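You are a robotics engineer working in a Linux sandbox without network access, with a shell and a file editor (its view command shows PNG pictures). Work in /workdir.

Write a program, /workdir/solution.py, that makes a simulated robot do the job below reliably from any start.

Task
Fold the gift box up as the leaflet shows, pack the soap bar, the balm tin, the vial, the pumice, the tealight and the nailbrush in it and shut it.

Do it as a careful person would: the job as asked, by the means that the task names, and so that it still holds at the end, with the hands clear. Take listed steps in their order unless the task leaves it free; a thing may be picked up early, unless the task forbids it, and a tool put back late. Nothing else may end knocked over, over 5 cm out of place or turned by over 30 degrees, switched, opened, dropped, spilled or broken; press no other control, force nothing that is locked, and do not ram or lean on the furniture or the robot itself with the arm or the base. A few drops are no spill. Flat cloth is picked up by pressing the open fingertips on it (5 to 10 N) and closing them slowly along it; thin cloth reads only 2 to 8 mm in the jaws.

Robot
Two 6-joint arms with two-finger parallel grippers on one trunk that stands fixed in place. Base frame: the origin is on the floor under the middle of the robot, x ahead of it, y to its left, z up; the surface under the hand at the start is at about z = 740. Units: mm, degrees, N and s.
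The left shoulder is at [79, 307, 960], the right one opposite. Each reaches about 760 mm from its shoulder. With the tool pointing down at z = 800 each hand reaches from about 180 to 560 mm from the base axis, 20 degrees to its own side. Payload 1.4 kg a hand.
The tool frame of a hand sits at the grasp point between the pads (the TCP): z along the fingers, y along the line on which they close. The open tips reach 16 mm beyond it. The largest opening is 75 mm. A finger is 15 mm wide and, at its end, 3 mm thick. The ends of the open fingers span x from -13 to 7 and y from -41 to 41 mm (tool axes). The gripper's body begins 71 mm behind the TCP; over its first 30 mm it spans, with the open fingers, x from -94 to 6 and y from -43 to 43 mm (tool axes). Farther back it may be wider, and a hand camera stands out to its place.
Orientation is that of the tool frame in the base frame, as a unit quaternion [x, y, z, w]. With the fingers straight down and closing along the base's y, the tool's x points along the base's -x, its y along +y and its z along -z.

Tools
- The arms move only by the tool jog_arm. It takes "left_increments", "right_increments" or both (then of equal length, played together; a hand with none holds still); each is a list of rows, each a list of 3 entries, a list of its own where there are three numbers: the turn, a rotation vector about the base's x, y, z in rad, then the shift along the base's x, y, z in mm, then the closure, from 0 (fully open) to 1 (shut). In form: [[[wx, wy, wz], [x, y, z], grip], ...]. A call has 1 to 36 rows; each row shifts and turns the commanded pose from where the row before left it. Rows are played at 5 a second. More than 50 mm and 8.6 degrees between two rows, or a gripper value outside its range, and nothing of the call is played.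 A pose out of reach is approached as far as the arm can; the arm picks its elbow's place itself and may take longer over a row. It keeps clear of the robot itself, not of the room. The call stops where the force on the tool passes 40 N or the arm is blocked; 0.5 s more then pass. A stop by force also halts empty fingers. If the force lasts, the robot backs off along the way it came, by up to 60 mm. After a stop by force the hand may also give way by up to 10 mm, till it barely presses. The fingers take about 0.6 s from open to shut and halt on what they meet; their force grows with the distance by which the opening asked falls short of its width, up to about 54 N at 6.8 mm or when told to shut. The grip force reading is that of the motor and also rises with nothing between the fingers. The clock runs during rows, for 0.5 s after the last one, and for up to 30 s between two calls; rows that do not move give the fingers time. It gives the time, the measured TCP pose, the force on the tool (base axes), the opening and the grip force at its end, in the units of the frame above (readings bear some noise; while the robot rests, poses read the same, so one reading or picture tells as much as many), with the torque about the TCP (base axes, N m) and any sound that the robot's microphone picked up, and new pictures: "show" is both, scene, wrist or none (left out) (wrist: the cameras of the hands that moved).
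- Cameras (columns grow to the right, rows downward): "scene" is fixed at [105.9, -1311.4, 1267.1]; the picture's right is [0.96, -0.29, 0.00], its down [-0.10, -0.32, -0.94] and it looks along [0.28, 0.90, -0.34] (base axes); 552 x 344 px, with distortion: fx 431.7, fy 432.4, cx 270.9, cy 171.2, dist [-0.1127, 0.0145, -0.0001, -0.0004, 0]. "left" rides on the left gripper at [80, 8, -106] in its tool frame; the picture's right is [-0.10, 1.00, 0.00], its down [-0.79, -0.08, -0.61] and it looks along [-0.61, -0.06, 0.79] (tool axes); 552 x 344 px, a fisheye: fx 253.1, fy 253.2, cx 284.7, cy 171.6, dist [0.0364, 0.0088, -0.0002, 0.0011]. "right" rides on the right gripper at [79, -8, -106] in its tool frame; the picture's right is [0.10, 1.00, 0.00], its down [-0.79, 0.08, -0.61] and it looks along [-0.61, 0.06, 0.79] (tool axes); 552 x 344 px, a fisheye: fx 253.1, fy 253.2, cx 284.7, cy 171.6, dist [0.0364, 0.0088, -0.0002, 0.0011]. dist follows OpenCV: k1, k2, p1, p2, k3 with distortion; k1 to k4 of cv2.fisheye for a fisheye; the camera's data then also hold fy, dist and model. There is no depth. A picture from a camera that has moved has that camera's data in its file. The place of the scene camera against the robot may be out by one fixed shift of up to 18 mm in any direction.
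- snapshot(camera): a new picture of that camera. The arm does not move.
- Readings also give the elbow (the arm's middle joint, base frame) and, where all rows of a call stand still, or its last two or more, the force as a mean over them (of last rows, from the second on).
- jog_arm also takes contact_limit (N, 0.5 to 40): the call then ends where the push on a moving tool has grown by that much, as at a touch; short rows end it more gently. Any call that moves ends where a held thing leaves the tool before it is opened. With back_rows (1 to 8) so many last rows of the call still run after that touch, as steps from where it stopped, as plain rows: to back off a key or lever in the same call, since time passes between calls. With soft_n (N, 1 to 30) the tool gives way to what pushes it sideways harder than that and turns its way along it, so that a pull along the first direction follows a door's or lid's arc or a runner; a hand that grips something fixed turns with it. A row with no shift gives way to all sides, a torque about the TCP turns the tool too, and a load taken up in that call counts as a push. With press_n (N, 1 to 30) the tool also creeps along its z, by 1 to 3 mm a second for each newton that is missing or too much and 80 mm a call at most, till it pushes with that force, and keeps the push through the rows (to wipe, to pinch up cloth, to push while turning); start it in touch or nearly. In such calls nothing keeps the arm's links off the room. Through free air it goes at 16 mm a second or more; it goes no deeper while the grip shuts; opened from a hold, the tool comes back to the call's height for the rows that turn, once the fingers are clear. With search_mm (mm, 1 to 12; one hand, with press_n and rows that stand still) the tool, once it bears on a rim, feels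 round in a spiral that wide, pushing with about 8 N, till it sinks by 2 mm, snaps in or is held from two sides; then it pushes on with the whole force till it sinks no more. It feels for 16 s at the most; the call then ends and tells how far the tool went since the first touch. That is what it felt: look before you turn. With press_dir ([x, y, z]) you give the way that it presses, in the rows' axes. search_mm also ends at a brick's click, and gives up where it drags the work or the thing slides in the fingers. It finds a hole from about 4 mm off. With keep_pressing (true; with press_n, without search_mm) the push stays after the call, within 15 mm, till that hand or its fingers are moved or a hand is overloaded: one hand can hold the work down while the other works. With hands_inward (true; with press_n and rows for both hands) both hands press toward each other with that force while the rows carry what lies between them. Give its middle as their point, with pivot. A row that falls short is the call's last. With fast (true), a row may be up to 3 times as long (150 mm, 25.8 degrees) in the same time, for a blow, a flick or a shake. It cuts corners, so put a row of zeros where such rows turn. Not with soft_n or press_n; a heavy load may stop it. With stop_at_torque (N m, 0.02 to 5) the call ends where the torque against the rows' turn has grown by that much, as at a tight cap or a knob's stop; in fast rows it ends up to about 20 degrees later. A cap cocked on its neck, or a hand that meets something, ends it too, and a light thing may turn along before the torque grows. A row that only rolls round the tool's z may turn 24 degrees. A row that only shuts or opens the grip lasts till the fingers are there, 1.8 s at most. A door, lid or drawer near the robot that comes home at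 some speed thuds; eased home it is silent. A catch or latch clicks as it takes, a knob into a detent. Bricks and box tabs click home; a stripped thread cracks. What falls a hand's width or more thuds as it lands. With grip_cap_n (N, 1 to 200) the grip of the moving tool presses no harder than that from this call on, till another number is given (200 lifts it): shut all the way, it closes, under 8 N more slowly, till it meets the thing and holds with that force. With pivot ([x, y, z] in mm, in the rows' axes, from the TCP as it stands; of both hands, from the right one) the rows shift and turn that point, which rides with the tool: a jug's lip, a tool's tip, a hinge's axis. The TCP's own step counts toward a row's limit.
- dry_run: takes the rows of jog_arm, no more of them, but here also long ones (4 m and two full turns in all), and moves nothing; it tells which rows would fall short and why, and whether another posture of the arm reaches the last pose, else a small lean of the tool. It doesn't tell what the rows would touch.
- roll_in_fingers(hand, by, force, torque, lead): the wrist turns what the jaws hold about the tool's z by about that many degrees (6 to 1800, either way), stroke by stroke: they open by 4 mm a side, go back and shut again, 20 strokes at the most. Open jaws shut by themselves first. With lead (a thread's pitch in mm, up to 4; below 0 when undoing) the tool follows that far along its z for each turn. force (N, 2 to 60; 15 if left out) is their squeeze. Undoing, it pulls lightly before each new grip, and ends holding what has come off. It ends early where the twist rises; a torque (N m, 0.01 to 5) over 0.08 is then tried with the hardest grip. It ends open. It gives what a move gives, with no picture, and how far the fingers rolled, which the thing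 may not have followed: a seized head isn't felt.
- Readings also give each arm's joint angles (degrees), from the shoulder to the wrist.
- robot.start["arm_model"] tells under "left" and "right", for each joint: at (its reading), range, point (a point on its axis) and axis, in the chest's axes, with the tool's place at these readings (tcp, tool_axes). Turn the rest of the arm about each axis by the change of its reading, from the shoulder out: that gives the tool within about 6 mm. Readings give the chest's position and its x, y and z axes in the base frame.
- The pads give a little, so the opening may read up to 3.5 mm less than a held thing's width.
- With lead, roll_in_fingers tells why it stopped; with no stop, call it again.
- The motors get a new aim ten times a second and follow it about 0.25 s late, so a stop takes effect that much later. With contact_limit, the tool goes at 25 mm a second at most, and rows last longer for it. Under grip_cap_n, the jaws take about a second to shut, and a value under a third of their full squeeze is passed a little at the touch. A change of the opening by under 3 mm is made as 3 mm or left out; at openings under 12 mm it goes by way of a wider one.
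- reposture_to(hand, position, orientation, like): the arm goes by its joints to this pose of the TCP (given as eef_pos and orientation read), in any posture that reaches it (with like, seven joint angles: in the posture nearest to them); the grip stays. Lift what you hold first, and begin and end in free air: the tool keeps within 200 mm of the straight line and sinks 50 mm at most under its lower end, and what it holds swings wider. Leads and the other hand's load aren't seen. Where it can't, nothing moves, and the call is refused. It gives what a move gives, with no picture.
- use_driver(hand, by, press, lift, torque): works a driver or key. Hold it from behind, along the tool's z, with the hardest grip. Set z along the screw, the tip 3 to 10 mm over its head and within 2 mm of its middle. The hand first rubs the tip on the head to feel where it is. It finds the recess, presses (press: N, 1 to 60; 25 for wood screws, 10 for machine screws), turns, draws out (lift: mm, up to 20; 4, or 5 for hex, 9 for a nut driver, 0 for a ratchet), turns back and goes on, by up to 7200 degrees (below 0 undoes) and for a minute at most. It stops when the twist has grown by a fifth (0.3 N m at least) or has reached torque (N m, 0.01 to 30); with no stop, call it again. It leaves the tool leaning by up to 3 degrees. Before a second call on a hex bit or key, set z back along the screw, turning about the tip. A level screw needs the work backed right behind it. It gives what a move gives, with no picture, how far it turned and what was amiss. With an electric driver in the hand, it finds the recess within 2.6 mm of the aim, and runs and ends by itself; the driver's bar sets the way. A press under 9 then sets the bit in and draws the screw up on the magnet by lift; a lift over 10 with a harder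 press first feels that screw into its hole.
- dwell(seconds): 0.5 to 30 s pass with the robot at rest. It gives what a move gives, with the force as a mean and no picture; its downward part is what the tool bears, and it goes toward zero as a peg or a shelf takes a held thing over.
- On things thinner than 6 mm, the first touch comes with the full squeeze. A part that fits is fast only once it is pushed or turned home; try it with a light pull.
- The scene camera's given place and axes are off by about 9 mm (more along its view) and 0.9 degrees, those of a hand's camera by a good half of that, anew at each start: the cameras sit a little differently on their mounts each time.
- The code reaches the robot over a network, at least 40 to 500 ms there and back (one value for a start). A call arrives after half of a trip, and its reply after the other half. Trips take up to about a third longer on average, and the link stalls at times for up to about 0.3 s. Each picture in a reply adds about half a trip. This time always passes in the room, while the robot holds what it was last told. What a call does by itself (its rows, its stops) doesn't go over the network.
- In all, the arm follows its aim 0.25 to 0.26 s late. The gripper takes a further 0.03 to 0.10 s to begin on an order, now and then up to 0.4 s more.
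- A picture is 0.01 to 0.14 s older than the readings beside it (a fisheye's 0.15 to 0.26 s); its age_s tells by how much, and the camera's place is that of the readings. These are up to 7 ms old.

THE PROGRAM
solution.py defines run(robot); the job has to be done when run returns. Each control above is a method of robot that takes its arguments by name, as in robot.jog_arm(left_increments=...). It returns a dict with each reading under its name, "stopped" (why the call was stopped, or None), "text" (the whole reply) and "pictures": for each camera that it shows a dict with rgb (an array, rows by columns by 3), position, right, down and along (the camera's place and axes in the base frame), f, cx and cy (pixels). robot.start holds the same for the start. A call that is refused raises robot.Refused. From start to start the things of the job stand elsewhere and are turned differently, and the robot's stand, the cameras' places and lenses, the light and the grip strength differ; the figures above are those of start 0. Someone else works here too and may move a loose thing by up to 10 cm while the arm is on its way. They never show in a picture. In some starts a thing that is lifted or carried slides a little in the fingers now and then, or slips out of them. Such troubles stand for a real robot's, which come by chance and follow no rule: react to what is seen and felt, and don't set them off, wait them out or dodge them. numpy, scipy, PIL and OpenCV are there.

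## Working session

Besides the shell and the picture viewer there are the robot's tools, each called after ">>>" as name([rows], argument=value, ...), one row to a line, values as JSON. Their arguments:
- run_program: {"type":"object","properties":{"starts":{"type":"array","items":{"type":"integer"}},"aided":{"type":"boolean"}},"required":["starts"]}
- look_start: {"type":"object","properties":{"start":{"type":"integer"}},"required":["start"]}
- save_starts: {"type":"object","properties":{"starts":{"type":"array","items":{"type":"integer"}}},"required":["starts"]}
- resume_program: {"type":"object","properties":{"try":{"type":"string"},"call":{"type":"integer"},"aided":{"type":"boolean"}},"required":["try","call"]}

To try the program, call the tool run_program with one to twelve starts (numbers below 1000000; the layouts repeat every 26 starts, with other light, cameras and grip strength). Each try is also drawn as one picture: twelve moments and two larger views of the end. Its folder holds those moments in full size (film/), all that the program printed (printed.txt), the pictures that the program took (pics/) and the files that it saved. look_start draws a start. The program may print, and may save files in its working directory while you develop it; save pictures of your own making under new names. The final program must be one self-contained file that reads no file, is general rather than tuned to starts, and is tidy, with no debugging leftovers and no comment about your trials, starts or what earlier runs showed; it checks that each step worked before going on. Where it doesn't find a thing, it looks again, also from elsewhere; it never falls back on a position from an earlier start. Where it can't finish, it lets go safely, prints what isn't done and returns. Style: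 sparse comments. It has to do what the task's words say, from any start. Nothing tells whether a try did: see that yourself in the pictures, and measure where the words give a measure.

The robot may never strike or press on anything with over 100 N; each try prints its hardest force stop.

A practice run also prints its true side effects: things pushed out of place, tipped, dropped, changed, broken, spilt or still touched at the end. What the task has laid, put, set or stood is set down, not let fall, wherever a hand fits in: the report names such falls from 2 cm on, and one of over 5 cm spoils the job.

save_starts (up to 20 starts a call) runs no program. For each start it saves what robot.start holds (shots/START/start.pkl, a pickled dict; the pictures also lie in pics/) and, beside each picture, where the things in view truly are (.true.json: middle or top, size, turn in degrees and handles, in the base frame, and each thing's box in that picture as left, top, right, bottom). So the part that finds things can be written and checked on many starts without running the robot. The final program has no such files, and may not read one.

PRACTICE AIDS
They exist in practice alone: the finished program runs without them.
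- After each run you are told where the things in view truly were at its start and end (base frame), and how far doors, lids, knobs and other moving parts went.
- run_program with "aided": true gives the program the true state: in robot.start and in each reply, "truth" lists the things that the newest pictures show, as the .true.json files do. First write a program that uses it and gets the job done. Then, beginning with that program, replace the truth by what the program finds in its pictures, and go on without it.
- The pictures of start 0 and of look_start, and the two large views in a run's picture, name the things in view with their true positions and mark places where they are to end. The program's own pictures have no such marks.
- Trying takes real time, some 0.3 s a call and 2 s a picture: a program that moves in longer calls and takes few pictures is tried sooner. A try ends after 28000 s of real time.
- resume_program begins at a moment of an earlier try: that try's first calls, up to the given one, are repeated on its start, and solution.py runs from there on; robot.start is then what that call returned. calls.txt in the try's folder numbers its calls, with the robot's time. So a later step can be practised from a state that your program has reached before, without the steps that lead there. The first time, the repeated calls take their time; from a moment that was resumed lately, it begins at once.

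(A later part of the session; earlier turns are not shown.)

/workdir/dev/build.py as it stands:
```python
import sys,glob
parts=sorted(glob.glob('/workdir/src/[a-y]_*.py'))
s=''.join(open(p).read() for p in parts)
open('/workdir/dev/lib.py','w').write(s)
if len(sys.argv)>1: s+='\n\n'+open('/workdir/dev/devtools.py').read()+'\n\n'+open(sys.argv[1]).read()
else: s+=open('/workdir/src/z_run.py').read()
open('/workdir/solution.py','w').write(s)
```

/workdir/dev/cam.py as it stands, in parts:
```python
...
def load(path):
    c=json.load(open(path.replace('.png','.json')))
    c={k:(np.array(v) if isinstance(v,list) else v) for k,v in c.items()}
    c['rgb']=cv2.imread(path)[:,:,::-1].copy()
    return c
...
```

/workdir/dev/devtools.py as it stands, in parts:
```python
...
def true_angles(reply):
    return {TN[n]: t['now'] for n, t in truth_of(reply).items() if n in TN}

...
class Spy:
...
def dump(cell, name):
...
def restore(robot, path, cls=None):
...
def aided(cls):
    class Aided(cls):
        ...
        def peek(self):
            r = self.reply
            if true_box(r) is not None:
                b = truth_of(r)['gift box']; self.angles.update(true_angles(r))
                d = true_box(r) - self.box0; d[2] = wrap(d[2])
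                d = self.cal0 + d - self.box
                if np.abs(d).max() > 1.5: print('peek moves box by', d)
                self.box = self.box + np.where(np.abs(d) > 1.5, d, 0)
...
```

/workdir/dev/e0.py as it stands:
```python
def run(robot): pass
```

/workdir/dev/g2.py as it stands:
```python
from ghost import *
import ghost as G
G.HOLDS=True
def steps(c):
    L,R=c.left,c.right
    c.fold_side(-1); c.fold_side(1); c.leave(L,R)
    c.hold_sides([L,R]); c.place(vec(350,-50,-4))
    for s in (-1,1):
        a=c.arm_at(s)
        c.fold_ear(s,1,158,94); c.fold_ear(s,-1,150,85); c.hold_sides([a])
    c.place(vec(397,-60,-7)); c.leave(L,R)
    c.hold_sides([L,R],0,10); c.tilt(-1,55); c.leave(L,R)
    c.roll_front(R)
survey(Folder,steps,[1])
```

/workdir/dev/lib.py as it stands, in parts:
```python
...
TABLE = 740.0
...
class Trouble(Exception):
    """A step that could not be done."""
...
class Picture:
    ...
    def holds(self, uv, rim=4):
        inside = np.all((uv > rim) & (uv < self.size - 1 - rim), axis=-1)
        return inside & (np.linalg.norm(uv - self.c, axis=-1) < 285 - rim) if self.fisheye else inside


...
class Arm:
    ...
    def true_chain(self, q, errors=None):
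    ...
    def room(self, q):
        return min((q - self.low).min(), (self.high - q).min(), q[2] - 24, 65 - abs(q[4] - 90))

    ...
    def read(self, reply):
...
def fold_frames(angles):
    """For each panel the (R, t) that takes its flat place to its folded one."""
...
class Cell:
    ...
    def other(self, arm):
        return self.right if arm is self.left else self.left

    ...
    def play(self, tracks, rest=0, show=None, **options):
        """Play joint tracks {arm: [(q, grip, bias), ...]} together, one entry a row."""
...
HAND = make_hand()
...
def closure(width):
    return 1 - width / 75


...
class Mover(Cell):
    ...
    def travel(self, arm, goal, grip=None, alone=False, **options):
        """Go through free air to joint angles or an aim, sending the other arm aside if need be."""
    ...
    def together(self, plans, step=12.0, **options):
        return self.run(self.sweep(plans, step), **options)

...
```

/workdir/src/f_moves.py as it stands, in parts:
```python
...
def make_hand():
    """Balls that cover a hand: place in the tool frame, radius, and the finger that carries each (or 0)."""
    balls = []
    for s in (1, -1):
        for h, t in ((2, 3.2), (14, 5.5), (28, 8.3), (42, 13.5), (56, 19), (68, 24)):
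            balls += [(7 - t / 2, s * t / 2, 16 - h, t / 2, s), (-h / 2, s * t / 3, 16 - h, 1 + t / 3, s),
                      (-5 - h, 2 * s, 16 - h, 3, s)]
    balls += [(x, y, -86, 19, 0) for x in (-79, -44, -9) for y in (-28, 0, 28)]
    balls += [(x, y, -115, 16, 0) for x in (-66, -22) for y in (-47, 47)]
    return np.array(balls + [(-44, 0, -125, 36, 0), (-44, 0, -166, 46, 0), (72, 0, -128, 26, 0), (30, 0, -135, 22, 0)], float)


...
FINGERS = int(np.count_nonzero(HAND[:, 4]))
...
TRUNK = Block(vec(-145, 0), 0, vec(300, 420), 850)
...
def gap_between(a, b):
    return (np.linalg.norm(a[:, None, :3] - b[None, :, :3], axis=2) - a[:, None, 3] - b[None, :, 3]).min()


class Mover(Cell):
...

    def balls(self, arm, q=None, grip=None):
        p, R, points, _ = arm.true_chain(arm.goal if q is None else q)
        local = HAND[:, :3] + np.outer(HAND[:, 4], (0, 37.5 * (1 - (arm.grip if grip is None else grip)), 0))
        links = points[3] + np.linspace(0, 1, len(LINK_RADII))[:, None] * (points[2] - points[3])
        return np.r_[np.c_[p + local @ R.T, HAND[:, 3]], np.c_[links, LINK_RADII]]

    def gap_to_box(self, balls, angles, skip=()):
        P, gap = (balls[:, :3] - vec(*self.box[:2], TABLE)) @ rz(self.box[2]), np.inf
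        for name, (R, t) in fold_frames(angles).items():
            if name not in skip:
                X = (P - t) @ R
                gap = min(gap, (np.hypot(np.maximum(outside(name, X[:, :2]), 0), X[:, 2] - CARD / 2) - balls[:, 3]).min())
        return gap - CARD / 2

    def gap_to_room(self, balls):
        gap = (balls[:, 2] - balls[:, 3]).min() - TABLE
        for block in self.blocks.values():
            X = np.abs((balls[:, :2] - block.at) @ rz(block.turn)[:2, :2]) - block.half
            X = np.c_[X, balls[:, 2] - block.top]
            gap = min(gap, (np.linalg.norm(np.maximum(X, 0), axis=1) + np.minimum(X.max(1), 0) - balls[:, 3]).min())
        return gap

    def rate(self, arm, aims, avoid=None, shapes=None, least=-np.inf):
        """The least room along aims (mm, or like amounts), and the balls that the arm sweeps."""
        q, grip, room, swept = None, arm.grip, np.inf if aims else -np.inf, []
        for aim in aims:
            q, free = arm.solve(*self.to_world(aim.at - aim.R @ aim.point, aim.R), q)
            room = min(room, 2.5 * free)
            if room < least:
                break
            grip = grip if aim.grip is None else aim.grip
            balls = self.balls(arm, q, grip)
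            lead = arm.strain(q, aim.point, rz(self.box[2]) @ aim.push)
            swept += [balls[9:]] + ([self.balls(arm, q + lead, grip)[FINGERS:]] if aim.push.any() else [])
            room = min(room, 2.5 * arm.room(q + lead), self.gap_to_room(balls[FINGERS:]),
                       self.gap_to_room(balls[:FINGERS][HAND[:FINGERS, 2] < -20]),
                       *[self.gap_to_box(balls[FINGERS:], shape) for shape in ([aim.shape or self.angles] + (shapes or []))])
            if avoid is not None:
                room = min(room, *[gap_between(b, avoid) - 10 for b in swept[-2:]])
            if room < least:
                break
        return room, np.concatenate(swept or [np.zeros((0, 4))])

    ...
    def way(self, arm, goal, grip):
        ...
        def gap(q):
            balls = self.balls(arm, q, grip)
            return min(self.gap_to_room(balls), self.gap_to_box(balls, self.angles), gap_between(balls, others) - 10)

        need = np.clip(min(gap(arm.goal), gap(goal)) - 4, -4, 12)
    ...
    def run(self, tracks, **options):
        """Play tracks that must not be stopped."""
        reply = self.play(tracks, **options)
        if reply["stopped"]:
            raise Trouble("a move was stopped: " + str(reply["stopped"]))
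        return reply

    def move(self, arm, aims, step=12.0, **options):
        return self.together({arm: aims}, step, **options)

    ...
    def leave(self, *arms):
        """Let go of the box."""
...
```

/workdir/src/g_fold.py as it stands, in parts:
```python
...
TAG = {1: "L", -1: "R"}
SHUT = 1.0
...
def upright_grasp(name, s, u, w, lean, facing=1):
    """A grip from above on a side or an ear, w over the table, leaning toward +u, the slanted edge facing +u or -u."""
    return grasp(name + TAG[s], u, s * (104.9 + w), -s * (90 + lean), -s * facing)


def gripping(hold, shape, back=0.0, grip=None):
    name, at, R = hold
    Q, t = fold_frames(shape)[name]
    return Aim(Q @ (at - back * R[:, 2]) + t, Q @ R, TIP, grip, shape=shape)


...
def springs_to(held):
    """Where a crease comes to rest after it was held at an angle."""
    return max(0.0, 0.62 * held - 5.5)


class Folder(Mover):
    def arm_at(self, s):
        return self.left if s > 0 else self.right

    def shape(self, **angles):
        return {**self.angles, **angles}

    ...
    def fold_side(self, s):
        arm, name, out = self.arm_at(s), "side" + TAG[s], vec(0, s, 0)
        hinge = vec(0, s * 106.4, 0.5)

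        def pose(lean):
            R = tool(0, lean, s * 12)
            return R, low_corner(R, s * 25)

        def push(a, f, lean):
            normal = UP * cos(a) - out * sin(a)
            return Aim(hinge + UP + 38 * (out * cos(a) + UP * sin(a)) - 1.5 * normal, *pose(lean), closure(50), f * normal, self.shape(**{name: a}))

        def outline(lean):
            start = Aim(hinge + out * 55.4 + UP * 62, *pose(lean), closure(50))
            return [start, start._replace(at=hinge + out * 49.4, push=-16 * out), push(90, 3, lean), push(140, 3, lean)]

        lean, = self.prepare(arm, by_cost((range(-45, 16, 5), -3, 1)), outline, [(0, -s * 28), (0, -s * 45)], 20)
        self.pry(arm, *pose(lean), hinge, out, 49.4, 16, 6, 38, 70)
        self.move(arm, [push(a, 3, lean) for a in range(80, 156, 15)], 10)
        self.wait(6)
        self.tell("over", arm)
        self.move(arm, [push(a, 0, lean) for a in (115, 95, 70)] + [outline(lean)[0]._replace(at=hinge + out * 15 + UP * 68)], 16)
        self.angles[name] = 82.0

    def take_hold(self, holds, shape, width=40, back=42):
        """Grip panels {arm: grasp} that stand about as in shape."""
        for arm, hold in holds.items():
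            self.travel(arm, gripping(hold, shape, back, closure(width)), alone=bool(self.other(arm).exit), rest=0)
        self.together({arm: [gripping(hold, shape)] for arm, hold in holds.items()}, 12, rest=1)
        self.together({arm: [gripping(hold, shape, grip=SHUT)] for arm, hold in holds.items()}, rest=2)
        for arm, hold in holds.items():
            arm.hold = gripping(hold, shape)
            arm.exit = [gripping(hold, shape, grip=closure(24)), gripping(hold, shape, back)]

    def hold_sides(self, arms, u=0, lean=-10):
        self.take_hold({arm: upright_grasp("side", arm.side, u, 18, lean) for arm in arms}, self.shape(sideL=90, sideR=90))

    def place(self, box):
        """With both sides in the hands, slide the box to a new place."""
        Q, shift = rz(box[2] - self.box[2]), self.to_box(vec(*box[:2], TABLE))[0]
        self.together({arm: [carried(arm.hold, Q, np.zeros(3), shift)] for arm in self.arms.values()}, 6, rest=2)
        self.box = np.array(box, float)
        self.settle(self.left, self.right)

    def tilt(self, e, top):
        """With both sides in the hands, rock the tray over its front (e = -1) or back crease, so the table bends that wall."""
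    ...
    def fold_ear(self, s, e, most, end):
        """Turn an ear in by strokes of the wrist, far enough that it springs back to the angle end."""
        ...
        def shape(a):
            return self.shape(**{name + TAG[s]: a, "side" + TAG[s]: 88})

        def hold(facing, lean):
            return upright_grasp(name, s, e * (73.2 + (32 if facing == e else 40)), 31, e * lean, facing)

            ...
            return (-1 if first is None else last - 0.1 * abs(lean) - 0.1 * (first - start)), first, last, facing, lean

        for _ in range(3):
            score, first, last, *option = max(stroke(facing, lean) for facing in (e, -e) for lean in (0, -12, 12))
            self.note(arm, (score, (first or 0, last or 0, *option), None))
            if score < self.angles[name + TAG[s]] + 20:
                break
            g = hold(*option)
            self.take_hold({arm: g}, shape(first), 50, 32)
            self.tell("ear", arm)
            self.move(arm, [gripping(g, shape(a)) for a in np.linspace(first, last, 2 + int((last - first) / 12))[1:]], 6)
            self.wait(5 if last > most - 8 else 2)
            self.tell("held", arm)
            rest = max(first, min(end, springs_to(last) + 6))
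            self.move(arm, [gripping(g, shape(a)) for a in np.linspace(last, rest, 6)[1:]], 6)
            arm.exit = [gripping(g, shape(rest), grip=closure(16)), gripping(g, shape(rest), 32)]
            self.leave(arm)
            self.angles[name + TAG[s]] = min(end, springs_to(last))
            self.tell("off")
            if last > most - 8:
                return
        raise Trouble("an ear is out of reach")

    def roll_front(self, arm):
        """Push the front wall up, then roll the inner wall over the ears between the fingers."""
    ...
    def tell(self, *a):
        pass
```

>>> run_program(starts=[1], aided=true)

```text
start 1: the program ran to its end; ended at 37 s after 643 calls; force stops 0; side effects: none; picture: runs/022_start1/film.png
truly, at the start (base frame, mm): gift box middle [362.0, -56.0, 741.0], turned -97.0 degrees; soap bar middle [357.0, 182.0, 757.0], turned -96.0 degrees; gift box inside top [364.0, -56.0, 743.0], turned -97.0 degrees; balm tin middle [440.0, 167.0, 757.0], turned -110.0 degrees; vial middle [524.0, 151.0, 757.0], turned -103.0 degrees; pumice middle [339.0, -346.0, 757.0], turned 59.0 degrees; tealight middle [418.0, -379.0, 756.0], turned 67.0 degrees; nailbrush middle [496.0, -413.0, 757.0], turned 73.0 degrees; yellow t-shirt middle [492.0, 481.0, 773.0], its own corners (two of the hem, then the upper outer ends) [[507.0, 525.0, 741.0], [512.0, 470.0, 741.0], [511.0, 382.0, 741.0], [441.0, 526.0, 741.0]], the middle of its top edge [490.0, 451.0, 797.0], 19% lying open; muslin middle [504.0, -653.0, 754.0], its own corners [[494.0, -583.0, 741.0], [440.0, -628.0, 741.0], [534.0, -691.0, 767.0], [579.0, -621.0, 741.0]], 22% lying open; brush board middle [418.0, -379.0, 744.0], turned 67.0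 degrees; soap board middle [440.0, 167.0, 744.0], turned -100.0 degrees; gift box left front ear middle [276.0, 86.0, 741.0], turned to -0.0 degrees (shut 90.0, open 0.0); gift box left side middle [378.0, 74.0, 741.0], turned to 0.0 degrees (shut 90.0, open 0.0)
truly, at the end (base frame, mm): gift box middle [362.0, -56.0, 741.0], turned -97.0 degrees; soap bar middle [357.0, 182.0, 757.0], turned -96.0 degrees; gift box inside top [364.0, -56.0, 743.0], turned -97.0 degrees; balm tin middle [440.0, 167.0, 757.0], turned -110.0 degrees; vial middle [524.0, 151.0, 757.0], turned -103.0 degrees; pumice middle [339.0, -346.0, 757.0], turned 59.0 degrees; tealight middle [418.0, -379.0, 756.0], turned 67.0 degrees; nailbrush middle [496.0, -413.0, 757.0], turned 73.0 degrees; gift box right side middle [347.0, -186.0, 741.0], turned to 0.0 degrees (shut 90.0, open 0.0); gift box right front ear middle [245.0, -174.0, 741.0], turned to -0.0 degrees (shut 90.0, open 0.0); gift box front wall middle [262.0, -44.0, 741.0], turned to -0.0 degrees (shut 90.0, open 0.0); gift box right back ear middle [447.0, -198.0, 741.0], turned to 0.0 degrees (shut 90.0, open 0.0); gift box wall top middle [234.0, -41.0, 741.0], turned to -0.0 degrees (shut 90.0, open 0.0); gift box back wall middle [463.0, -68.0, 741.0], turned to -0.0 degrees (shut 90.0, open 0.0); gift box inner wall middle [207.0, -38.0, 741.0], turned to -0.0 degrees (shut 90.0, open 0.0); gift box left side middle [378.0, 74.0, 741.0], turned to 0.0 degrees (shut 90.0, open 0.0)
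truly, parts that move: gift box left front ear turns from 90 (shut) to 0 (open) degrees: -0 at the start, -0 to -0 on the way, -0 at the end; gift box left side turns from 90 (shut) to 0 (open) degrees: 0 at the start, 0 to 0 on the way, 0 at the end; gift box right side turns from 90 (shut) to 0 (open) degrees: 0 at the start, 0 to 0 on the way, 0 at the end; gift box right front ear turns from 90 (shut) to 0 (open) degrees: -0 at the start, -0 to -0 on the way, -0 at the end; gift box front wall turns from 90 (shut) to 0 (open) degrees: -0 at the start, -0 to -0 on the way, -0 at the end; gift box right back ear turns from 90 (shut) to 0 (open) degrees: 0 at the start, 0 to 0 on the way, 0 at the end; gift box wall top turns from 90 (shut) to 0 (open) degrees: -0 at the start, -0 to -0 on the way, -0 at the end; gift box back wall turns from 90 (shut) to 0 (open) degrees: -0 at the start, -0 to -0 on the way, -0 at the end
642 219.6371021270752
```

```bash
cd /workdir; cat > dev/p1.py <<'EOF'
import sys,pickle; sys.path.insert(0,'/workdir/dev')
from lib import *
from collections import Counter
import matplotlib
EOF
python -c "import matplotlib" ; cat > dev/p1.py <<'EOF'
import sys,pickle; sys.path.insert(0,'/workdir/dev')
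from lib import *
from collections import Counter
np.set_printoptions(precision=0,suppress=True,linewidth=170)
D=pickle.load(open('/workdir/runs/022_start1/probe.pkl','rb'))
print(Counter(d[5][3] if d[5] else None for d in D))
V=[d for d in D if d[5] and d[1]==0 and 'body' in d[5][3]]
for d in sorted(V,key=lambda d:(round(d[0]/20),d[4])): print(f"yaw{d[0]:.0f} y{d[3]:.0f} z{d[4]:.0f} x{d[5][0][0]:.0f}",end=' | ')
EOF
python dev/p1.py
```

```text
Counter({"the arm would meet the robot's body": 625, 'joint 3 at its end (1 is at the shoulder)': 10, 'joint 6 at its end (1 is at the shoulder)': 7})
yaw-71 y-185 z769 x204 | yaw-73 y-198 z777 x205 | yaw-71 y-189 z794 x187 | yaw-70 y-175 z827 x178 | yaw-61 y-130 z762 x201 | yaw-58 y-271 z764 x200 | yaw-57 y-101 z766 x200 | yaw-64 y-63 z767 x202 | yaw-58 y-125 z772 x200 | yaw-65 y-174 z779 x203 | yaw-54 y-151 z789 x185 | yaw-65 y-277 z799 x187 | yaw-55 y-198 z803 x185 | yaw-66 y-183 z807 x186 | yaw-51 y-283 z811 x184 | yaw-55 y-52 z814 x183 | yaw-61 y-86 z815 x182 | yaw-50 y-254 z818 x181 | yaw-55 y-286 z818 x181 | yaw-50 y-77 z820 x180 | yaw-61 y-63 z821 x180 | yaw-52 y-105 z824 x179 | yaw-58 y-135 z834 x176 | yaw-57 y-61 z839 x174 | yaw-66 y-257 z840 x174 | yaw-60 y-130 z845 x172 | yaw-53 y-102 z849 x172 | yaw-32 y-191 z758 x186 | yaw-49 y-171 z760 x195 | yaw-46 y-282 z762 x195 | yaw-49 y-226 z762 x196 | yaw-47 y-231 z763 x195 | yaw-46 y-88 z777 x194 | yaw-42 y-66 z779 x192 | yaw-38 y-68 z790 x182 | yaw-46 y-236 z797 x184 | yaw-43 y-214 z799 x183 | yaw-37 y-221 z800 x182 | yaw-49 y-257 z802 x185 | yaw-35 y-221 z814 x180 | yaw-31 y-278 z822 x182 | yaw-49 y-54 z826 x179 | yaw-39 y-152 z827 x177 | yaw-36 y-84 z837 x174 | yaw-43 y-163 z838 x174 | yaw-36 y-116 z842 x173 | yaw-39 y-283 z846 x173 | yaw-30 y-76 z848 x172 | yaw-44 y-208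 z854 x171 | yaw-41 y-283 z857 x171 | yaw-47 y-258 z857 x170 | yaw-37 y-49 z858 x171 | yaw-25 y-64 z759 x181 | yaw-12 y-66 z767 x174 | yaw-12 y-159 z768 x174 | yaw-18 y-87 z768 x177 | yaw-29 y-89 z777 x184 | yaw-30 y-192 z781 x184 | yaw-24 y-264 z790 x178 | yaw-27 y-172 z792 x179 | yaw-26 y-72 z809 x178 | yaw-23 y-209 z815 x177 | yaw-24 y-263 z819 x178 | yaw-18 y-169 z834 x173 | yaw-12 y-201 z844 x171 | yaw-15 y-236 z853 x171 | yaw1 y-110 z761 x170 | yaw3 y-70 z770 x172 | yaw-1 y-203 z777 x178 | yaw6 y-90 z777 x173 | yaw-10 y-176 z777 x174 | yaw-9 y-188 z778 x173 | yaw-8 y-112 z779 x173 | yaw9 y-194 z781 x175 | yaw8 y-129 z785 x175 | yaw-8 y-45 z788 x173 | yaw3 y-257 z791 x201 | yaw-9 y-104 z792 x173 | yaw-10 y-116 z796 x173 | yaw-4 y-206 z802 x171 | yaw-4 y-47 z807 x171 | yaw-9 y-277 z821 x224 | yaw-7 y-236 z823 x177 | yaw-7 y-233 z836 x181 | yaw-2 y-220 z854 x170 | yaw0 y-146 z857 x170 | yaw26 y-224 z759 x193 | yaw18 y-248 z765 x198 | yaw26 y-124 z804 x179 | yaw11 y-103 z832 x172 | yaw15 y-71 z836 x173 | yaw24 y-171 z838 x173 | yaw22 y-268 z845 x218 | yaw12 y-152 z852 x171 | yaw17 y-164 z853 x171 | yaw17 y-222 z859 x205 | yaw43 y-209 z764 x192 | yaw48 y-198 z770 x194 | yaw38 y-72 z771 x190 | yaw48 y-52 z772 x194 | yaw48 y-233 z781 x194 | yaw30 y-278 z782 x186 | yaw36 y-200 z787 x189 | yaw40 y-166 z788 x191 | yaw36 y-69 z790 x189 | yaw34 y-193 z796 x182 | yaw39 y-130 z797 x184 | yaw40 y-77 z799 x184 | yaw36 y-84 z805 x181 | yaw32 y-197 z806 x183 | yaw44 y-266 z810 x182 | yaw41 y-43 z821 x178 | yaw34 y-137 z831 x175 | yaw33 y-83 z832 x175 | yaw50 y-249 z833 x180 | yaw39 y-230 z836 x202 | yaw42 y-54 z837 x174 | yaw49 y-96 z838 x174 | yaw49 y-190 z841 x183 | yaw45 y-195 z845 x188 | yaw40 y-85 z848 x172 | yaw63 y-261 z762 x198 | yaw63 y-84 z765 x198 | yaw57 y-46 z772 x196 |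 yaw55 y-221 z774 x196 | yaw65 y-106 z792 x198 | yaw69 y-177 z792 x199 | yaw64 y-95 z797 x188 | yaw56 y-268 z799 x187 | yaw70 y-130 z802 x188 | yaw64 y-269 z804 x187 | yaw60 y-224 z808 x185 | yaw55 y-185 z825 x178 | yaw70 y-87 z827 x179 | yaw63 y-257 z831 x177 | yaw56 y-197 z834 x176 | yaw65 y-231 z840 x174 | yaw63 y-85 z842 x173 | yaw52 y-88 z842 x173 | yaw60 y-235 z851 x171 | yaw59 y-210 z858 x169 | yaw89 y-81 z758 x204 | yaw82 y-283 z765 x200 | yaw84 y-93 z769 x200 | yaw79 y-207 z779 x200 | yaw90 y-183 z781 x206 | yaw86 y-84 z784 x200 | yaw77 y-238 z791 x200 | yaw84 y-120 z793 x200 | yaw74 y-227 z798 x188 | yaw74 y-135 z802 x188 | yaw83 y-277 z817 x182 | yaw87 y-250 z817 x181 | yaw79 y-229 z829 x177 | yaw70 y-246 z833 x176 | yaw83 y-73 z833 x175 | yaw76 y-203 z841 x172 | yaw87 y-144 z854 x169 | yaw97 y-133 z759 x217 | yaw110 y-151 z766 x234 | yaw104 y-200 z766 x226 | yaw101 y-272 z771 x223 | yaw93 y-192 z774 x211 | yaw103 y-161 z775 x225 | yaw105 y-114 z776 x228 | yaw107 y-250 z778 x231 | yaw109 y-230 z791 x216 | yaw104 y-56 z794 x209 | yaw109 y-218 z806 x215 | yaw110 y-41 z810 x209 | yaw106 y-88 z823 x192 | yaw102 y-50 z828 x186 | yaw94 y-69 z835 x177 | yaw95 y-109 z840 x176 | yaw103 y-76 z846 x177 | yaw107 y-278 z855 x174 | yaw110 y-184 z855 x175 | yaw90 y-288 z858 x168 | yaw115 y-285 z761 x240 | yaw113 y-227 z765 x237 | yaw128 y-207 z768 x251 | yaw126 y-115 z770 x250 | yaw119 y-82 z775 x243 | yaw114 y-165 z780 x238 | yaw129 y-204 z782 x252 | yaw115 y-277 z796 x224 | yaw124 y-125 z799 x234 | yaw121 y-96 z802 x232 | yaw114 y-214 z804 x222 | yaw119 y-205 z813 x215 | yaw122 y-279 z813 x217 | yaw123 y-69 z825 x203 | yaw114 y-61 z826 x196 | yaw118 y-107 z835 x191 | yaw112 y-58 z847 x180 | yaw121 y-46 z858 x177 | yaw135 y-185 z765 x256 | yaw132 y-188 z772 x254 | yaw147 y-124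 z774 x260 | yaw144 y-161 z788 x253 | yaw146 y-163 z800 x253 | yaw149 y-52 z807 x251 | yaw139 y-159 z819 x218 | yaw132 y-215 z821 x212 | yaw133 y-206 z824 x210 | yaw143 y-62 z836 x201 | yaw133 y-75 z847 x187 | yaw142 y-75 z852 x186 | yaw150 y-44 z796 x256 | yaw154 y-91 z826 x213 | Traceback (most recent call last):
  File "<string>", line 1, in <module>
    import matplotlib
ModuleNotFoundError: No module named 'matplotlib'
```

```bash
cd /workdir; cat > dev/p1.py <<'EOF'
import sys,pickle; sys.path.insert(0,'/workdir/dev')
from lib import *
np.set_printoptions(precision=0,suppress=True,linewidth=190)
D=pickle.load(open('/workdir/runs/022_start1/probe.pkl','rb'))
V=[d for d in D if d[5] and 'body' in d[5][3] and d[5][2]>1]
def gap(P):
    X=np.c_[P[:,0]-155,P[:,2]-850]
    return np.linalg.norm(np.maximum(X,0),axis=1)+np.minimum(X.max(1),0)
xs=np.arange(-140,141,2.); ys=np.arange(-100,101,2.)
for z in range(10,-190,-10):
    G=np.array(np.meshgrid(xs,ys,[z],indexing='ij')).reshape(3,-1).T; keep=np.ones(len(G),bool)
    for d in V:
        if d[5][4]==1: keep&=gap(G@d[5][1].T+d[5][0])>9
    K=G[keep]
    if len(K): print(z,'x',K[:,0].min(),K[:,0].max(),'y',K[:,1].min(),K[:,1].max(),' ymin at x=-90..90:',np.array([K[K[:,0]==x,1].min() if (K[:,0]==x).any() else np.nan for x in range(-90,91,20)]))
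res=[]
for d in V:
    p,R,_,_,g,_=d[5]
    L=HAND[:,:3]+np.outer(HAND[:,4],(0,37.5*(1-g),0)); gg=gap(L@R.T+p)-HAND[:,3]
    res.append((gg.min(),gg.argmin(),*d[:5],p[0],g))
res=np.array(res); print(np.percentile(res[:,0],[0,5,25,50,75,90,95,100])); print(res[np.argsort(-res[:,0])][:45:2])
EOF
python dev/p1.py
```

```text
10 x -42.0 2.0 y -20.0 4.0  ymin at x=-90..90: [ nan  nan  nan -16.  -8.  nan  nan  nan  nan  nan]
0 x -42.0 4.0 y -20.0 6.0  ymin at x=-90..90: [ nan  nan  nan -16. -10.  nan  nan  nan  nan  nan]
-10 x -56.0 6.0 y -22.0 10.0  ymin at x=-90..90: [ nan  nan -20. -14. -10.  nan  nan  nan  nan  nan]
-20 x -54.0 6.0 y -22.0 12.0  ymin at x=-90..90: [ nan  nan -20. -22. -14.  nan  nan  nan  nan  nan]
-30 x -64.0 4.0 y -36.0 20.0  ymin at x=-90..90: [ nan  nan -30. -26. -22.  nan  nan  nan  nan  nan]
-40 x -90.0 4.0 y -48.0 24.0  ymin at x=-90..90: [-46. -40. -40. -34. -26.  nan  nan  nan  nan  nan]
-50 x -114.0 6.0 y -60.0 32.0  ymin at x=-90..90: [-52. -48. -40. -34. -26.  nan  nan  nan  nan  nan]
-60 x -112.0 6.0 y -64.0 34.0  ymin at x=-90..90: [-56. -48. -42. -34. -28.  nan  nan  nan  nan  nan]
-70 x -118.0 6.0 y -78.0 42.0  ymin at x=-90..90: [-70. -64. -58. -52. -44.  nan  nan  nan  nan  nan]
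-80 x -134.0 6.0 y -84.0 40.0  ymin at x=-90..90: [-72. -64. -58. -52. -44.  nan  nan  nan  nan  nan]
-90 x -140.0 6.0 y -88.0 40.0  ymin at x=-90..90: [-70. -66. -60. -50. -42.  nan  nan  nan  nan  nan]
-100 x -140.0 36.0 y -86.0 38.0  ymin at x=-90..90: [-74. -66. -56. -46. -38. -18.  10.  nan  nan  nan]
-110 x -140.0 94.0 y -94.0 34.0  ymin at x=-90..90: [-70. -62. -52. -44. -34. -28. -26. -34. -32. -20.]
-120 x -140.0 102.0 y -90.0 36.0  ymin at x=-90..90: [-68. -58. -50. -40. -36. -42. -40. -36. -30. -24.]
-130 x -140.0 94.0 y -86.0 48.0  ymin at x=-90..90: [-64. -54. -48. -48. -56. -48. -40. -34. -26. -18.]
-140 x -140.0 84.0 y -84.0 42.0  ymin at x=-90..90: [-62. -58. -64. -68. -66. -50. -36. -26. -16.  nan]
-150 x -140.0 76.0 y -88.0 38.0  ymin at x=-90..90: [-72. -80. -88. -86. -78. -62. -48. -32. -18.  nan]
-160 x -136.0 66.0 y -100.0 34.0  ymin at x=-90..90: [ -94. -100. -100. -100.  -92.  -72.  -48.  -34.   nan   nan]
-170 x -138.0 58.0 y -100.0 40.0  ymin at x=-90..90: [-100. -100. -100. -100.  -80.  -62.  -50.  -32.   nan   nan]
-180 x -138.0 54.0 y -100.0 48.0  ymin at x=-90..90: [-100. -100. -100.  -92.  -78.  -68.  -60.  -44.   nan   nan]
[-25. -12.   5.   9.  12.  18.  24.  61.]
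[[  61.   27.   -9.    0.    0. -277.  821.  224.    1.]
 [  55.   21.   -4.   -1.   -2. -253.  856.  217.    1.]
 [  51.   18.  -11.    4.  -16. -251.  857.  214.    1.]
 [  43.   44.   91.  -36.  -19. -274.  856.  248.    1.]
 [  38.   15.    3.    0.    0. -257.  791.  201.    1.]
 [  37.   51.   14.  -26.    5. -210.  828.  224.    1.]
 [  35.    9.   55.  -17.  -13. -181.  847.  205.    1.]
 [  34.   42.   -6.   -0.  -19. -249.  789.  201.    1.]
 [  31.   51.    3.  -23.  -19. -181.  824.  231.    1.]
 [  29.   51.  -40.  -39.   -3. -276.  839.  247.    1.]
 [  27.   17.  110.    0.    0.  -41.  810.  209.    1.]
 [  27.   51.   33.  -37.  -18. -120.  852.  217.    1.]
 [  26.   38.  149.    0.    0.  -52.  807.  251.    1.]
 [  26.   12.   14.  -22.   -2. -202.  833.  199.    1.]
 [  26.   17.  161.  -21.   15. -138.  851.  260.    1.]
 [  25.   51.   14.   -5.   10. -252.  778.  204.    1.]
 [  23.   38.  109.    0.    0. -218.  806.  215.    1.]
 [  23.   38.  137.   -5.   -1.  -79.  811.  250.    1.]
 [  23.   51.  -27.  -19.  -11. -238.  795.  230.    1.]
 [  22.   51.  -16.  -42.   -1. -252.  850.  260.    1.]
 [  21.   44.   17.   -5.   11. -246.  778.  202.    1.]
 [  21.   38.  146.    0.    0. -163.  800.  253.    1.]
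 [  21.   38.  121.    0.    0.  -96.  802.  232.    1.]]
```

```bash
cd /workdir; sed -n '1,2p;95,98p' runs/021_start1/calls.txt | cut -c1-120; python - <<'EOF'
p='src/f_moves.py'; s=open(p).read()
s=s.replace("    balls += [(x, y, -115, 16, 0)","    balls += [(-79, y, -60, 16, 0) for y in (-10, 10)]\n    balls += [(x, y, -115, 16, 0)")
s=s.replace("(-5 - h, 2 * s, 16 - h, 3, s)]","(-5 - h, s * t / 4, 16 - h, 1 + t / 3, s)]")
open(p,'w').write(s)
p='src/g_fold.py'; s=open(p).read()
s=s.replace("(32 if facing == e else 40)), 31,","(32 if facing == e else 46)), 32,")
open(p,'w').write(s)
EOF
python dev/build.py dev/e0.py; python dev/p1.py | tail -24 | head -12; cd dev; python g2.py; cat > e6.py <<'EOF'
def run(robot):
    c = restore(robot, '/workdir/runs/021_start1/ears.state', Folder); c.peek()
    L, R = c.left, c.right
    c.angles.update(fearL=0, fearR=0, bearR=88, bearL=91)
    try:
        c.hold_sides([L])
        for s in (-1, 1):
            a = c.arm_at(s)
            c.fold_ear(s, -1, 150, 85); c.hold_sides([a], 0, 10); c.peek()
        c.leave(R); c.hold_sides([R], 0, 10)
        dump(c, 'ears')
        c.tilt(-1, 55); c.leave(L, R); c.peek(); c.tell('bent')
        dump(c, 'bent')
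        c.roll_front(R); c.peek()
        dump(c, 'rolled')
    except Trouble as e: print('TROUBLE', e)
    c.play({R: []}, rest=1, show='both')
EOF
cd ..; python dev/build.py dev/e6.py
```

```text
1 3.3 s jog_arm
2 6.9 s jog_arm
95 235.1 s jog_arm
96 236.7 s jog_arm
97 237.9 s jog_arm
98 239.1 s jog_arm
[-25. -12.   4.   9.  12.  15.  21.  61.]
[[  61.   27.   -9.    0.    0. -277.  821.  224.    1.]
 [  55.   21.   -4.   -1.   -2. -253.  856.  217.    1.]
 [  51.   18.  -11.    4.  -16. -251.  857.  214.    1.]
 [  43.   44.   91.  -36.  -19. -274.  856.  248.    1.]
 [  38.   15.    3.    0.    0. -257.  791.  201.    1.]
 [  37.   53.   14.  -26.    5. -210.  828.  224.    1.]
 [  35.    9.   55.  -17.  -13. -181.  847.  205.    1.]
 [  34.   42.   -6.   -0.  -19. -249.  789.  201.    1.]
 [  31.   53.    3.  -23.  -19. -181.  824.  231.    1.]
 [  29.   53.  -40.  -39.   -3. -276.  839.  247.    1.]
 [  27.   30.  -25.    1.  -19. -234.  822.  192.    1.]
1 [397. -60.  -7.] ok 288s cpu13 r[-5]h[0,28,-20,-15,30]15 l[-5]h[0,-28,0,-15,20]20 r[0,150,1,0]h[-]150 r[92,158,-1,0]h[-]158 r[25,150,-1,-12]h[-]146 l[0,150,1,0]h[-]150 l[98,158,-1,0]h[-]157 l[20,150,-1,0]h[-]148 r[-59,0,0]h[20,45,-40,0,30]13
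```

```bash
cd /workdir; python - <<'EOF'
p='src/f_moves.py'; s=open(p).read()
s=s.replace('''    def balls(self, arm, q=None, grip=None):
        p, R, points, _ = arm.true_chain(arm.goal if q is None else q)
''','''    def balls(self, arm, q=None, grip=None, chain=None):
        p, R, points, _ = (chain or arm.true_chain)(arm.goal if q is None else q)
''')
s=s.replace('''    def gap_to_room(self, balls):
        gap = (balls[:, 2] - balls[:, 3]).min() - TABLE
        for block in self.blocks.values():
''','''    def gap_to_trunk(self, arm, q, grip):
        """The robot keeps its hands 10 mm off its trunk, going by their readings."""
        return self.gap_to_room(self.balls(arm, q, grip, arm.chain) + (0, 0, 0, 11), [TRUNK], -np.inf)

    def gap_to_room(self, balls, blocks=None, floor=TABLE):
        gap = (balls[:, 2] - balls[:, 3]).min() - floor
        for block in blocks or self.blocks.values():
''')
s=s.replace('''            room = min(room, 2.5 * arm.room(q + lead), self.gap_to_room(balls[FINGERS:]),
''','''            room = min(room, 2.5 * arm.room(q + lead), self.gap_to_room(balls[FINGERS:]), 2 + self.gap_to_trunk(arm, q, grip),
''')
s=s.replace('''            return min(self.gap_to_room(balls), self.gap_to_box(balls, self.angles), gap_between(balls, others) - 10)
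''','''            return min(self.gap_to_room(balls), self.gap_to_box(balls, self.angles), gap_between(balls, others) - 10,
                       self.gap_to_trunk(arm, q, grip) + 8)
''')
s=s.replace('''            raise Trouble("a move was stopped: " + str(reply["stopped"]))
''','''            raise Trouble("a move was stopped: " + str(reply["stopped"]))
        for key in reply:
            if "out of reach" in key:
                raise Trouble(f"{key}: {reply[key]}")
''')
open(p,'w').write(s)
EOF
python dev/build.py dev/e6.py; cd dev; python g2.py
```

```text
1 [397. -60.  -7.] ok 289s cpu20 r[-5]h[0,28,-20,-15,30]15 l[-5]h[0,-28,0,-15,20]20 r[0,150,1,0]h[-]150 r[92,158,-1,0]h[-]158 r[25,150,-1,-12]h[-]146 l[0,150,1,0]h[-]150 l[98,158,-1,0]h[-]157 l[20,150,-1,-12]h[-]147 r[-20,0,0]h[20,45,-40,0,40]4
```

>>> resume_program(try="021_start1", call=96, aided=true)

```text
start 1: the program ran to its end; ended at 379 s after 60 calls; force stops 0; side effects: gift board a was pushed out of place; gift box left front ear is still touched; gift box left back ear is still touched; picture: runs/023_start1/film.png
truly, at the start (base frame, mm): gift box middle [362.0, -56.0, 741.0], turned -97.0 degrees; soap bar middle [357.0, 182.0, 757.0], turned -96.0 degrees; gift box inside top [364.0, -56.0, 743.0], turned -97.0 degrees; balm tin middle [440.0, 167.0, 757.0], turned -110.0 degrees; vial middle [524.0, 151.0, 757.0], turned -103.0 degrees; pumice middle [339.0, -346.0, 757.0], turned 59.0 degrees; tealight middle [418.0, -379.0, 756.0], turned 67.0 degrees; nailbrush middle [496.0, -413.0, 757.0], turned 73.0 degrees; yellow t-shirt middle [492.0, 481.0, 773.0], its own corners (two of the hem, then the upper outer ends) [[507.0, 525.0, 741.0], [512.0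, 470.0, 741.0], [511.0, 382.0, 741.0], [441.0, 526.0, 741.0]], the middle of its top edge [490.0, 451.0, 797.0], 19% lying open; muslin middle [504.0, -653.0, 754.0], its own corners [[494.0, -583.0, 741.0], [440.0, -628.0, 741.0], [534.0, -691.0, 767.0], [579.0, -621.0, 741.0]], 22% lying open; brush board middle [418.0, -379.0, 744.0], turned 67.0 degrees; soap board middle [440.0, 167.0, 744.0], turned -100.0 degrees; gift box left front ear middle [276.0, 86.0, 741.0], turned to -0.0 degrees (shut 90.0, open 0.0); gift box left side middle [378.0, 74.0, 741.0], turned to 0.0 degrees (shut 90.0, open 0.0)
truly, at the end (base frame, mm): gift box middle [204.0, -79.0, 746.0], turned -7.0 degrees; soap bar middle [338.0, 204.0, 757.0], turned -78.0 degrees; gift box inside top [204.0, -77.0, 748.0], turned -7.0 degrees; balm tin middle [423.0, 215.0, 757.0], turned -93.0 degrees; vial middle [506.0, 225.0, 757.0], turned -87.0 degrees; pumice middle [339.0, -346.0, 757.0], turned 59.0 degrees; tealight middle [418.0, -379.0, 756.0], turned 67.0 degrees; nailbrush middle [496.0, -413.0, 757.0], turned 73.0 degrees; gift box right side middle [313.0, -92.0, 779.0], turned to 77.5 degrees (shut 90.0, open 0.0); gift box right front ear middle [275.0, -163.0, 782.0], turned to 86.5 degrees (shut 90.0, open 0.0); gift box right back ear middle [294.0, -15.0, 783.0], turned to 88.0 degrees (shut 90.0, open 0.0); gift box right lid wing middle [346.0, 106.0, 764.0], turned to -1.4 degrees (shut 90.0, open 0.0); gift box front wall middle [191.0, -178.0, 754.0], turned to 21.2 degrees (shut 90.0, open 0.0); gift box wall top middle [188.0, -204.0, 764.0], turned to -1.4 degrees (shut 90.0, open 0.0); gift box back wall middle [215.0, 22.0, 748.0], turned to 2.3 degrees (shut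 90.0, open 0.0); gift box inner wall middle [184.0, -230.0, 772.0], turned to -1.4 degrees (shut 90.0, open 0.0)
truly, parts that move: gift box left front ear turns from 90 (shut) to 0 (open) degrees: -0 at the start, -2.3 to 149.9 on the way, 96 at the end; gift box left side turns from 90 (shut) to 0 (open) degrees: 0 at the start, 0 to 90.1 on the way, 76.3 at the end; gift box right side turns from 90 (shut) to 0 (open) degrees: 76.9 at the start, 69 to 91.6 on the way, 77.5 at the end; gift box front wall turns from 90 (shut) to 0 (open) degrees: 0 at the start, 0 to 54.1 on the way, 21.2 at the end; gift box back wall turns from 90 (shut) to 0 (open) degrees: 0.1 at the start, -4 to 4.1 on the way, 2.3 at the end; gift box left back ear turns from 90 (shut) to 0 (open) degrees: 0.1 at the start, 0 to 156.1 on the way, 91.1 at the end; gift box right front ear turns from 90 (shut) to 0 (open) degrees: 0 at the start, 0 to 148.4 on the way, 86.5 at the end; gift box right back ear turns from 90 (shut) to 0 (open) degrees: 0 at the start, -0.1 to 150 on the way, 88 at the end
 plan right [20, 150, -1, 0] None 148
ear t249 r tip[-106,-99,30] lag[-3,-2,-3] P[-0.3,-0.2,2.1] box[397. -62.  -6.] sideL=89 fearR=20 sideR=88
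held t260 r tip[-45,-91,32] lag[1,1,-0] P[-0.1,0.2,-0.2] box[395. -61.  -7.] z743.0 tilt1 fearR=148
off t266 box[396. -62.  -7.] fearR=85 sideR=77
 plan left [20, 150, -1, 0] None 148
ear t283 l tip[-111,123,41] lag[-8,26,8] P[2.2,-4.1,-10.8] box[396. -61.  -7.] sideR=90 fearL=16 sideL=52
held t294 l tip[-41,94,48] lag[4,3,15] P[-0.2,-1.2,-6.6] fearL=150 sideL=78
off t300 fearL=86 sideL=73
CHECKPOINT ears call 128
tilted t324 r tip[-48,-106,72] lag[-2,0,-2] P[0.2,-0.2,-1.0] box[360. -55.  -6.] z804.0 tilt54 sideL=89 fearR=88 front=54
bent t332 box[397. -61.  -6.] z770.0 tilt5 sideL=76 sideR=79 fearR=86 front=28
CHECKPOINT bent call 133
 plan right [-59, 0, 0] [20, 45, -40, 0, 30] 13
front up t352 r tip[-88,-37,91] lag[-5,22,-2] P[4.2,-4.1,1.3] box[202. -78.  84.] z769.0 tilt19 sideR=69 front=16 back=4 top=-2 inner=-2 fearL=96
roll 15 w11 t353 r tip[-38,-49,97] lag[33,10,5] P[0.4,-0.2,-0.6] box[203. -78.  84.] z747.0 tilt5 front=21 back=2
roll 30 w21 t355 r tip[-30,-49,91] lag[31,10,2] P[-0.1,-0.1,-1.1] box[203. -78.  84.] z747.0 tilt5 
roll 45 w30 t356 r tip[-27,-50,81] lag[25,9,-2] P[0.3,-0.1,-1.0] box[203. -78.  84.] z747.0 tilt5 
roll 60 w37 t358 r tip[-30,-53,69] lag[16,6,-6] P[-0.2,-0.1,0.5] box[203. -78.  84.] z747.0 tilt5 
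roll 75 w40 t359 r tip[-35,-57,57] lag[5,2,-9] P[-0.4,-0.1,0.3] box[203. -79.  83.] z746.0 tilt4 
roll 90 w46 t360 r tip[-45,-63,42] lag[-8,-4,-14] P[0.0,0.3,0.5] box[203. -79.  83.] z746.0 tilt4 
roll 105 w46 t362 r tip[-45,-63,33] lag[-10,-4,-13] P[0.2,0.1,0.0] box[203. -79.  83.] z746.0 tilt4 
roll 120 w40 t364 r tip[-46,-62,25] lag[-8,-3,-11] P[0.2,-0.2,-0.2] box[203. -79.  83.] z746.0 tilt4 
roll 135 w34 t366 r tip[-51,-63,17] lag[-7,-4,-10] P[0.1,-0.1,1.1] box[203. -79.  83.] z746.0 tilt4 
roll 150 w27 t367 r tip[-57,-61,15] lag[-6,-2,-6] P[0.5,-0.1,-0.5] box[204. -79.  83.] z746.0 tilt4 
roll 165 w19 t368 r tip[-65,-61,12] lag[-6,-2,-4] P[1.0,-0.2,0.4] box[204. -79.  83.] z746.0 tilt4 
roll 180 w9 t370 r tip[-74,-62,14] lag[-6,-3,-1] P[0.7,-0.0,-0.4] box[204. -79.  83.] z746.0 tilt4 sideR=76
pinched w2.1 t372 r tip[-82,-62,14] lag[-9,-3,-1] P[1.9,-0.4,-1.5] box[204. -79.  83.] z746.0 tilt4 sideR=84
off t378 box[204. -79.  83.] z746.0 tilt4 sideR=78
peek moves box by [-193.  -19.   90.]
CHECKPOINT rolled call 155
```

View /workdir/runs/023_start1/film.png

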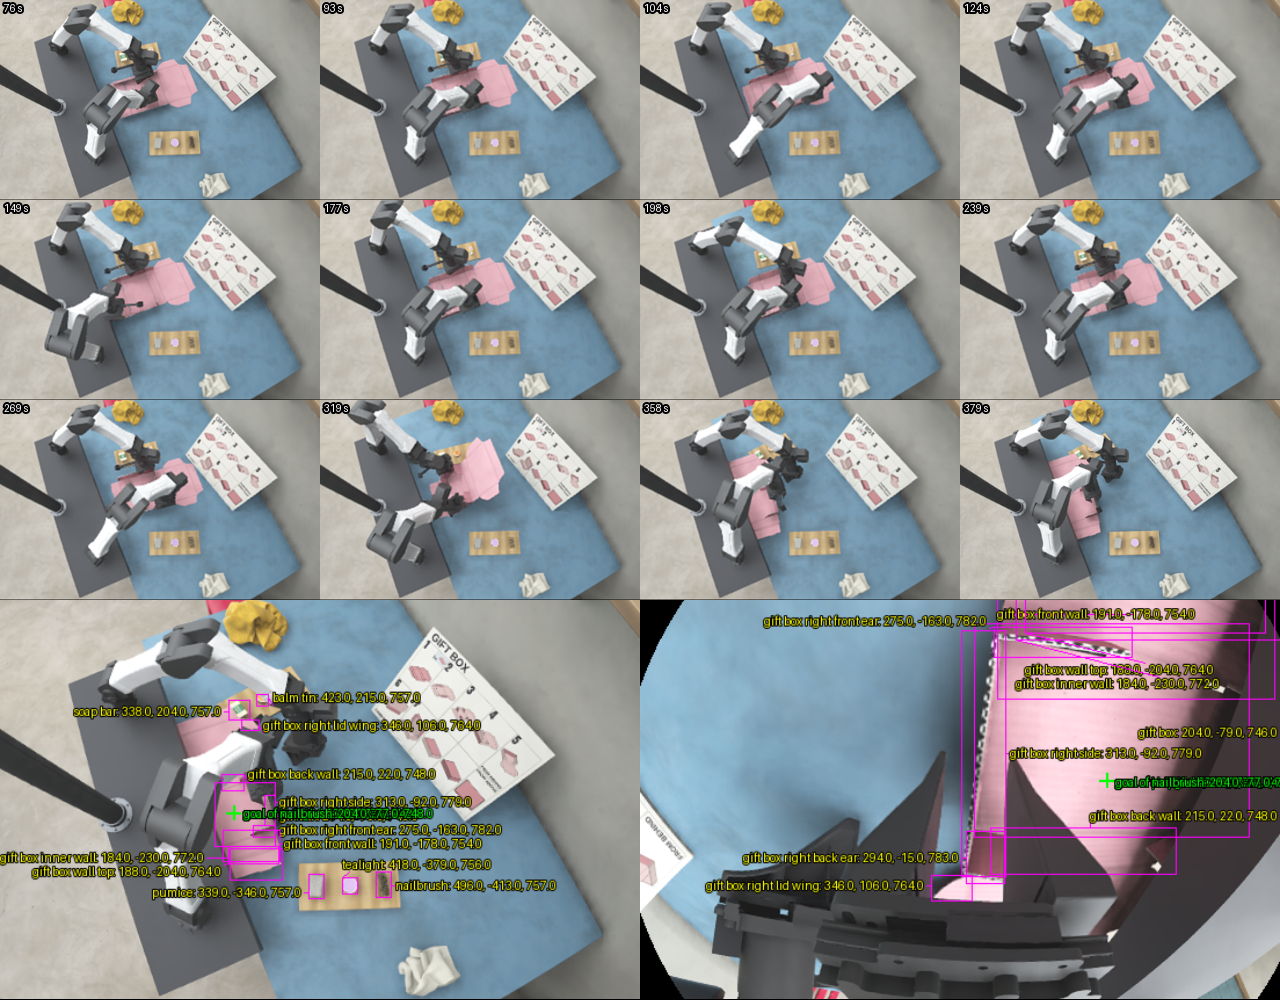

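```bash
cd /workdir; python - <<'EOF'
p='src/g_fold.py'; s=open(p).read()
a=s.index('    def take_hold('); b=s.index('    def place(')
s=s[:a]+'''    def astride(self, hold, shape, width, back=0.0):
        """The grip for a shape, opened and shifted so that the panel as it stands is midway between the fingers."""
        (name, at, R), aim = hold, gripping(hold, shape, back, closure(width))
        Q, t = fold_frames(self.angles)[name]
        across = [(Q @ (at + R @ (x, 0, -h)) + t - aim.at) @ aim.R[:, 1] for x, h in ((7, 0), (-8, 0), (7, 24), (-32, 24))]
        return aim._replace(at=aim.at + aim.R[:, 1] * (max(across) + min(across)) / 2)

    def take_hold(self, holds, shape, width=60, back=42):
        """Grip panels {arm: grasp}, which brings them to the shape."""
        for arm, hold in holds.items():
            self.travel(arm, self.astride(hold, shape, width, back), alone=bool(self.other(arm).exit), rest=0)
        self.together({arm: [self.astride(hold, shape, width)] for arm, hold in holds.items()}, 10, rest=1)
        self.together({arm: [self.astride(hold, shape, 24), gripping(hold, shape, grip=closure(14)), gripping(hold, shape, grip=SHUT)]
                       for arm, hold in holds.items()}, 5, rest=2)
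        for arm, hold in holds.items():
            arm.hold = gripping(hold, shape)
            arm.exit = [self.astride(hold, shape, 45), self.astride(hold, shape, 45, back)]

    def hold_sides(self, arms, u=0, lean=-10):
        self.take_hold({arm: upright_grasp("side", arm.side, u, 18, lean) for arm in arms}, self.shape(sideL=90, sideR=90))

'''+s[b:]
s=s.replace('''            self.take_hold({arm: g}, shape(first), 50, 32)''','''            self.take_hold({arm: g}, shape(first), 50 if first > 70 else 65, 32)''')
s=s.replace('''            arm.exit = [gripping(g, shape(rest), grip=closure(16)), gripping(g, shape(rest), 32)]
            self.leave(arm)
            self.angles[name + TAG[s]] = min(end, springs_to(last))
''','''            self.angles[name + TAG[s]] = min(end, springs_to(last))
            arm.exit = [self.astride(g, shape(rest), 32, back) for back in (0, 32)]
            self.leave(arm)
''')
s=s.replace("self.angles[name] = 82.0","self.angles[name] = 77.0")
open(p,'w').write(s)
p='dev/devtools.py'; s=open(p).read()
s=s.replace("self.angles.update(true_angles(r))","self.angles.update({n: v for n, v in true_angles(r).items() if n[:4] != 'side' or self.angles[n] > 88 or not self.arms['left' if n[4] == 'L' else 'right'].exit})")
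open(p,'w').write(s)
EOF
cat > dev/e6.py <<'EOF'
def run(robot):
    c = restore(robot, '/workdir/runs/023_start1/ears.state', Folder)
    L, R = c.left, c.right
    c.angles.update(fearL=86, fearR=85, bearR=88, bearL=91, sideL=76, sideR=78)
    for a in (L, R): a.exit = [c.astride(upright_grasp("side", a.side, 0, 18, 10), c.shape(sideL=90, sideR=90), 45, b) for b in (0, 42)]
    try:
        c.tilt(-1, 55); c.leave(L, R); c.peek(); c.tell('bent')
        dump(c, 'bent')
        c.roll_front(R); c.peek()
        dump(c, 'rolled')
    except Trouble as e: print('TROUBLE', e)
    c.play({R: []}, rest=1, show='both')
EOF
python dev/build.py dev/e6.py; cd dev; python g2.py
```

```text
1 [397. -60.  -7.] ok 297s cpu17 r[-5]h[0,28,-20,-15,30]15 l[-5]h[0,-28,0,-15,20]20 r[0,150,1,0]h[-]150 r[92,158,-1,0]h[-]158 r[25,150,-1,-12]h[-]146 l[0,150,1,0]h[-]150 l[98,158,-1,0]h[-]157 l[20,150,-1,-12]h[-]147 r[-20,0,0]h[20,45,-40,0,40]4
```

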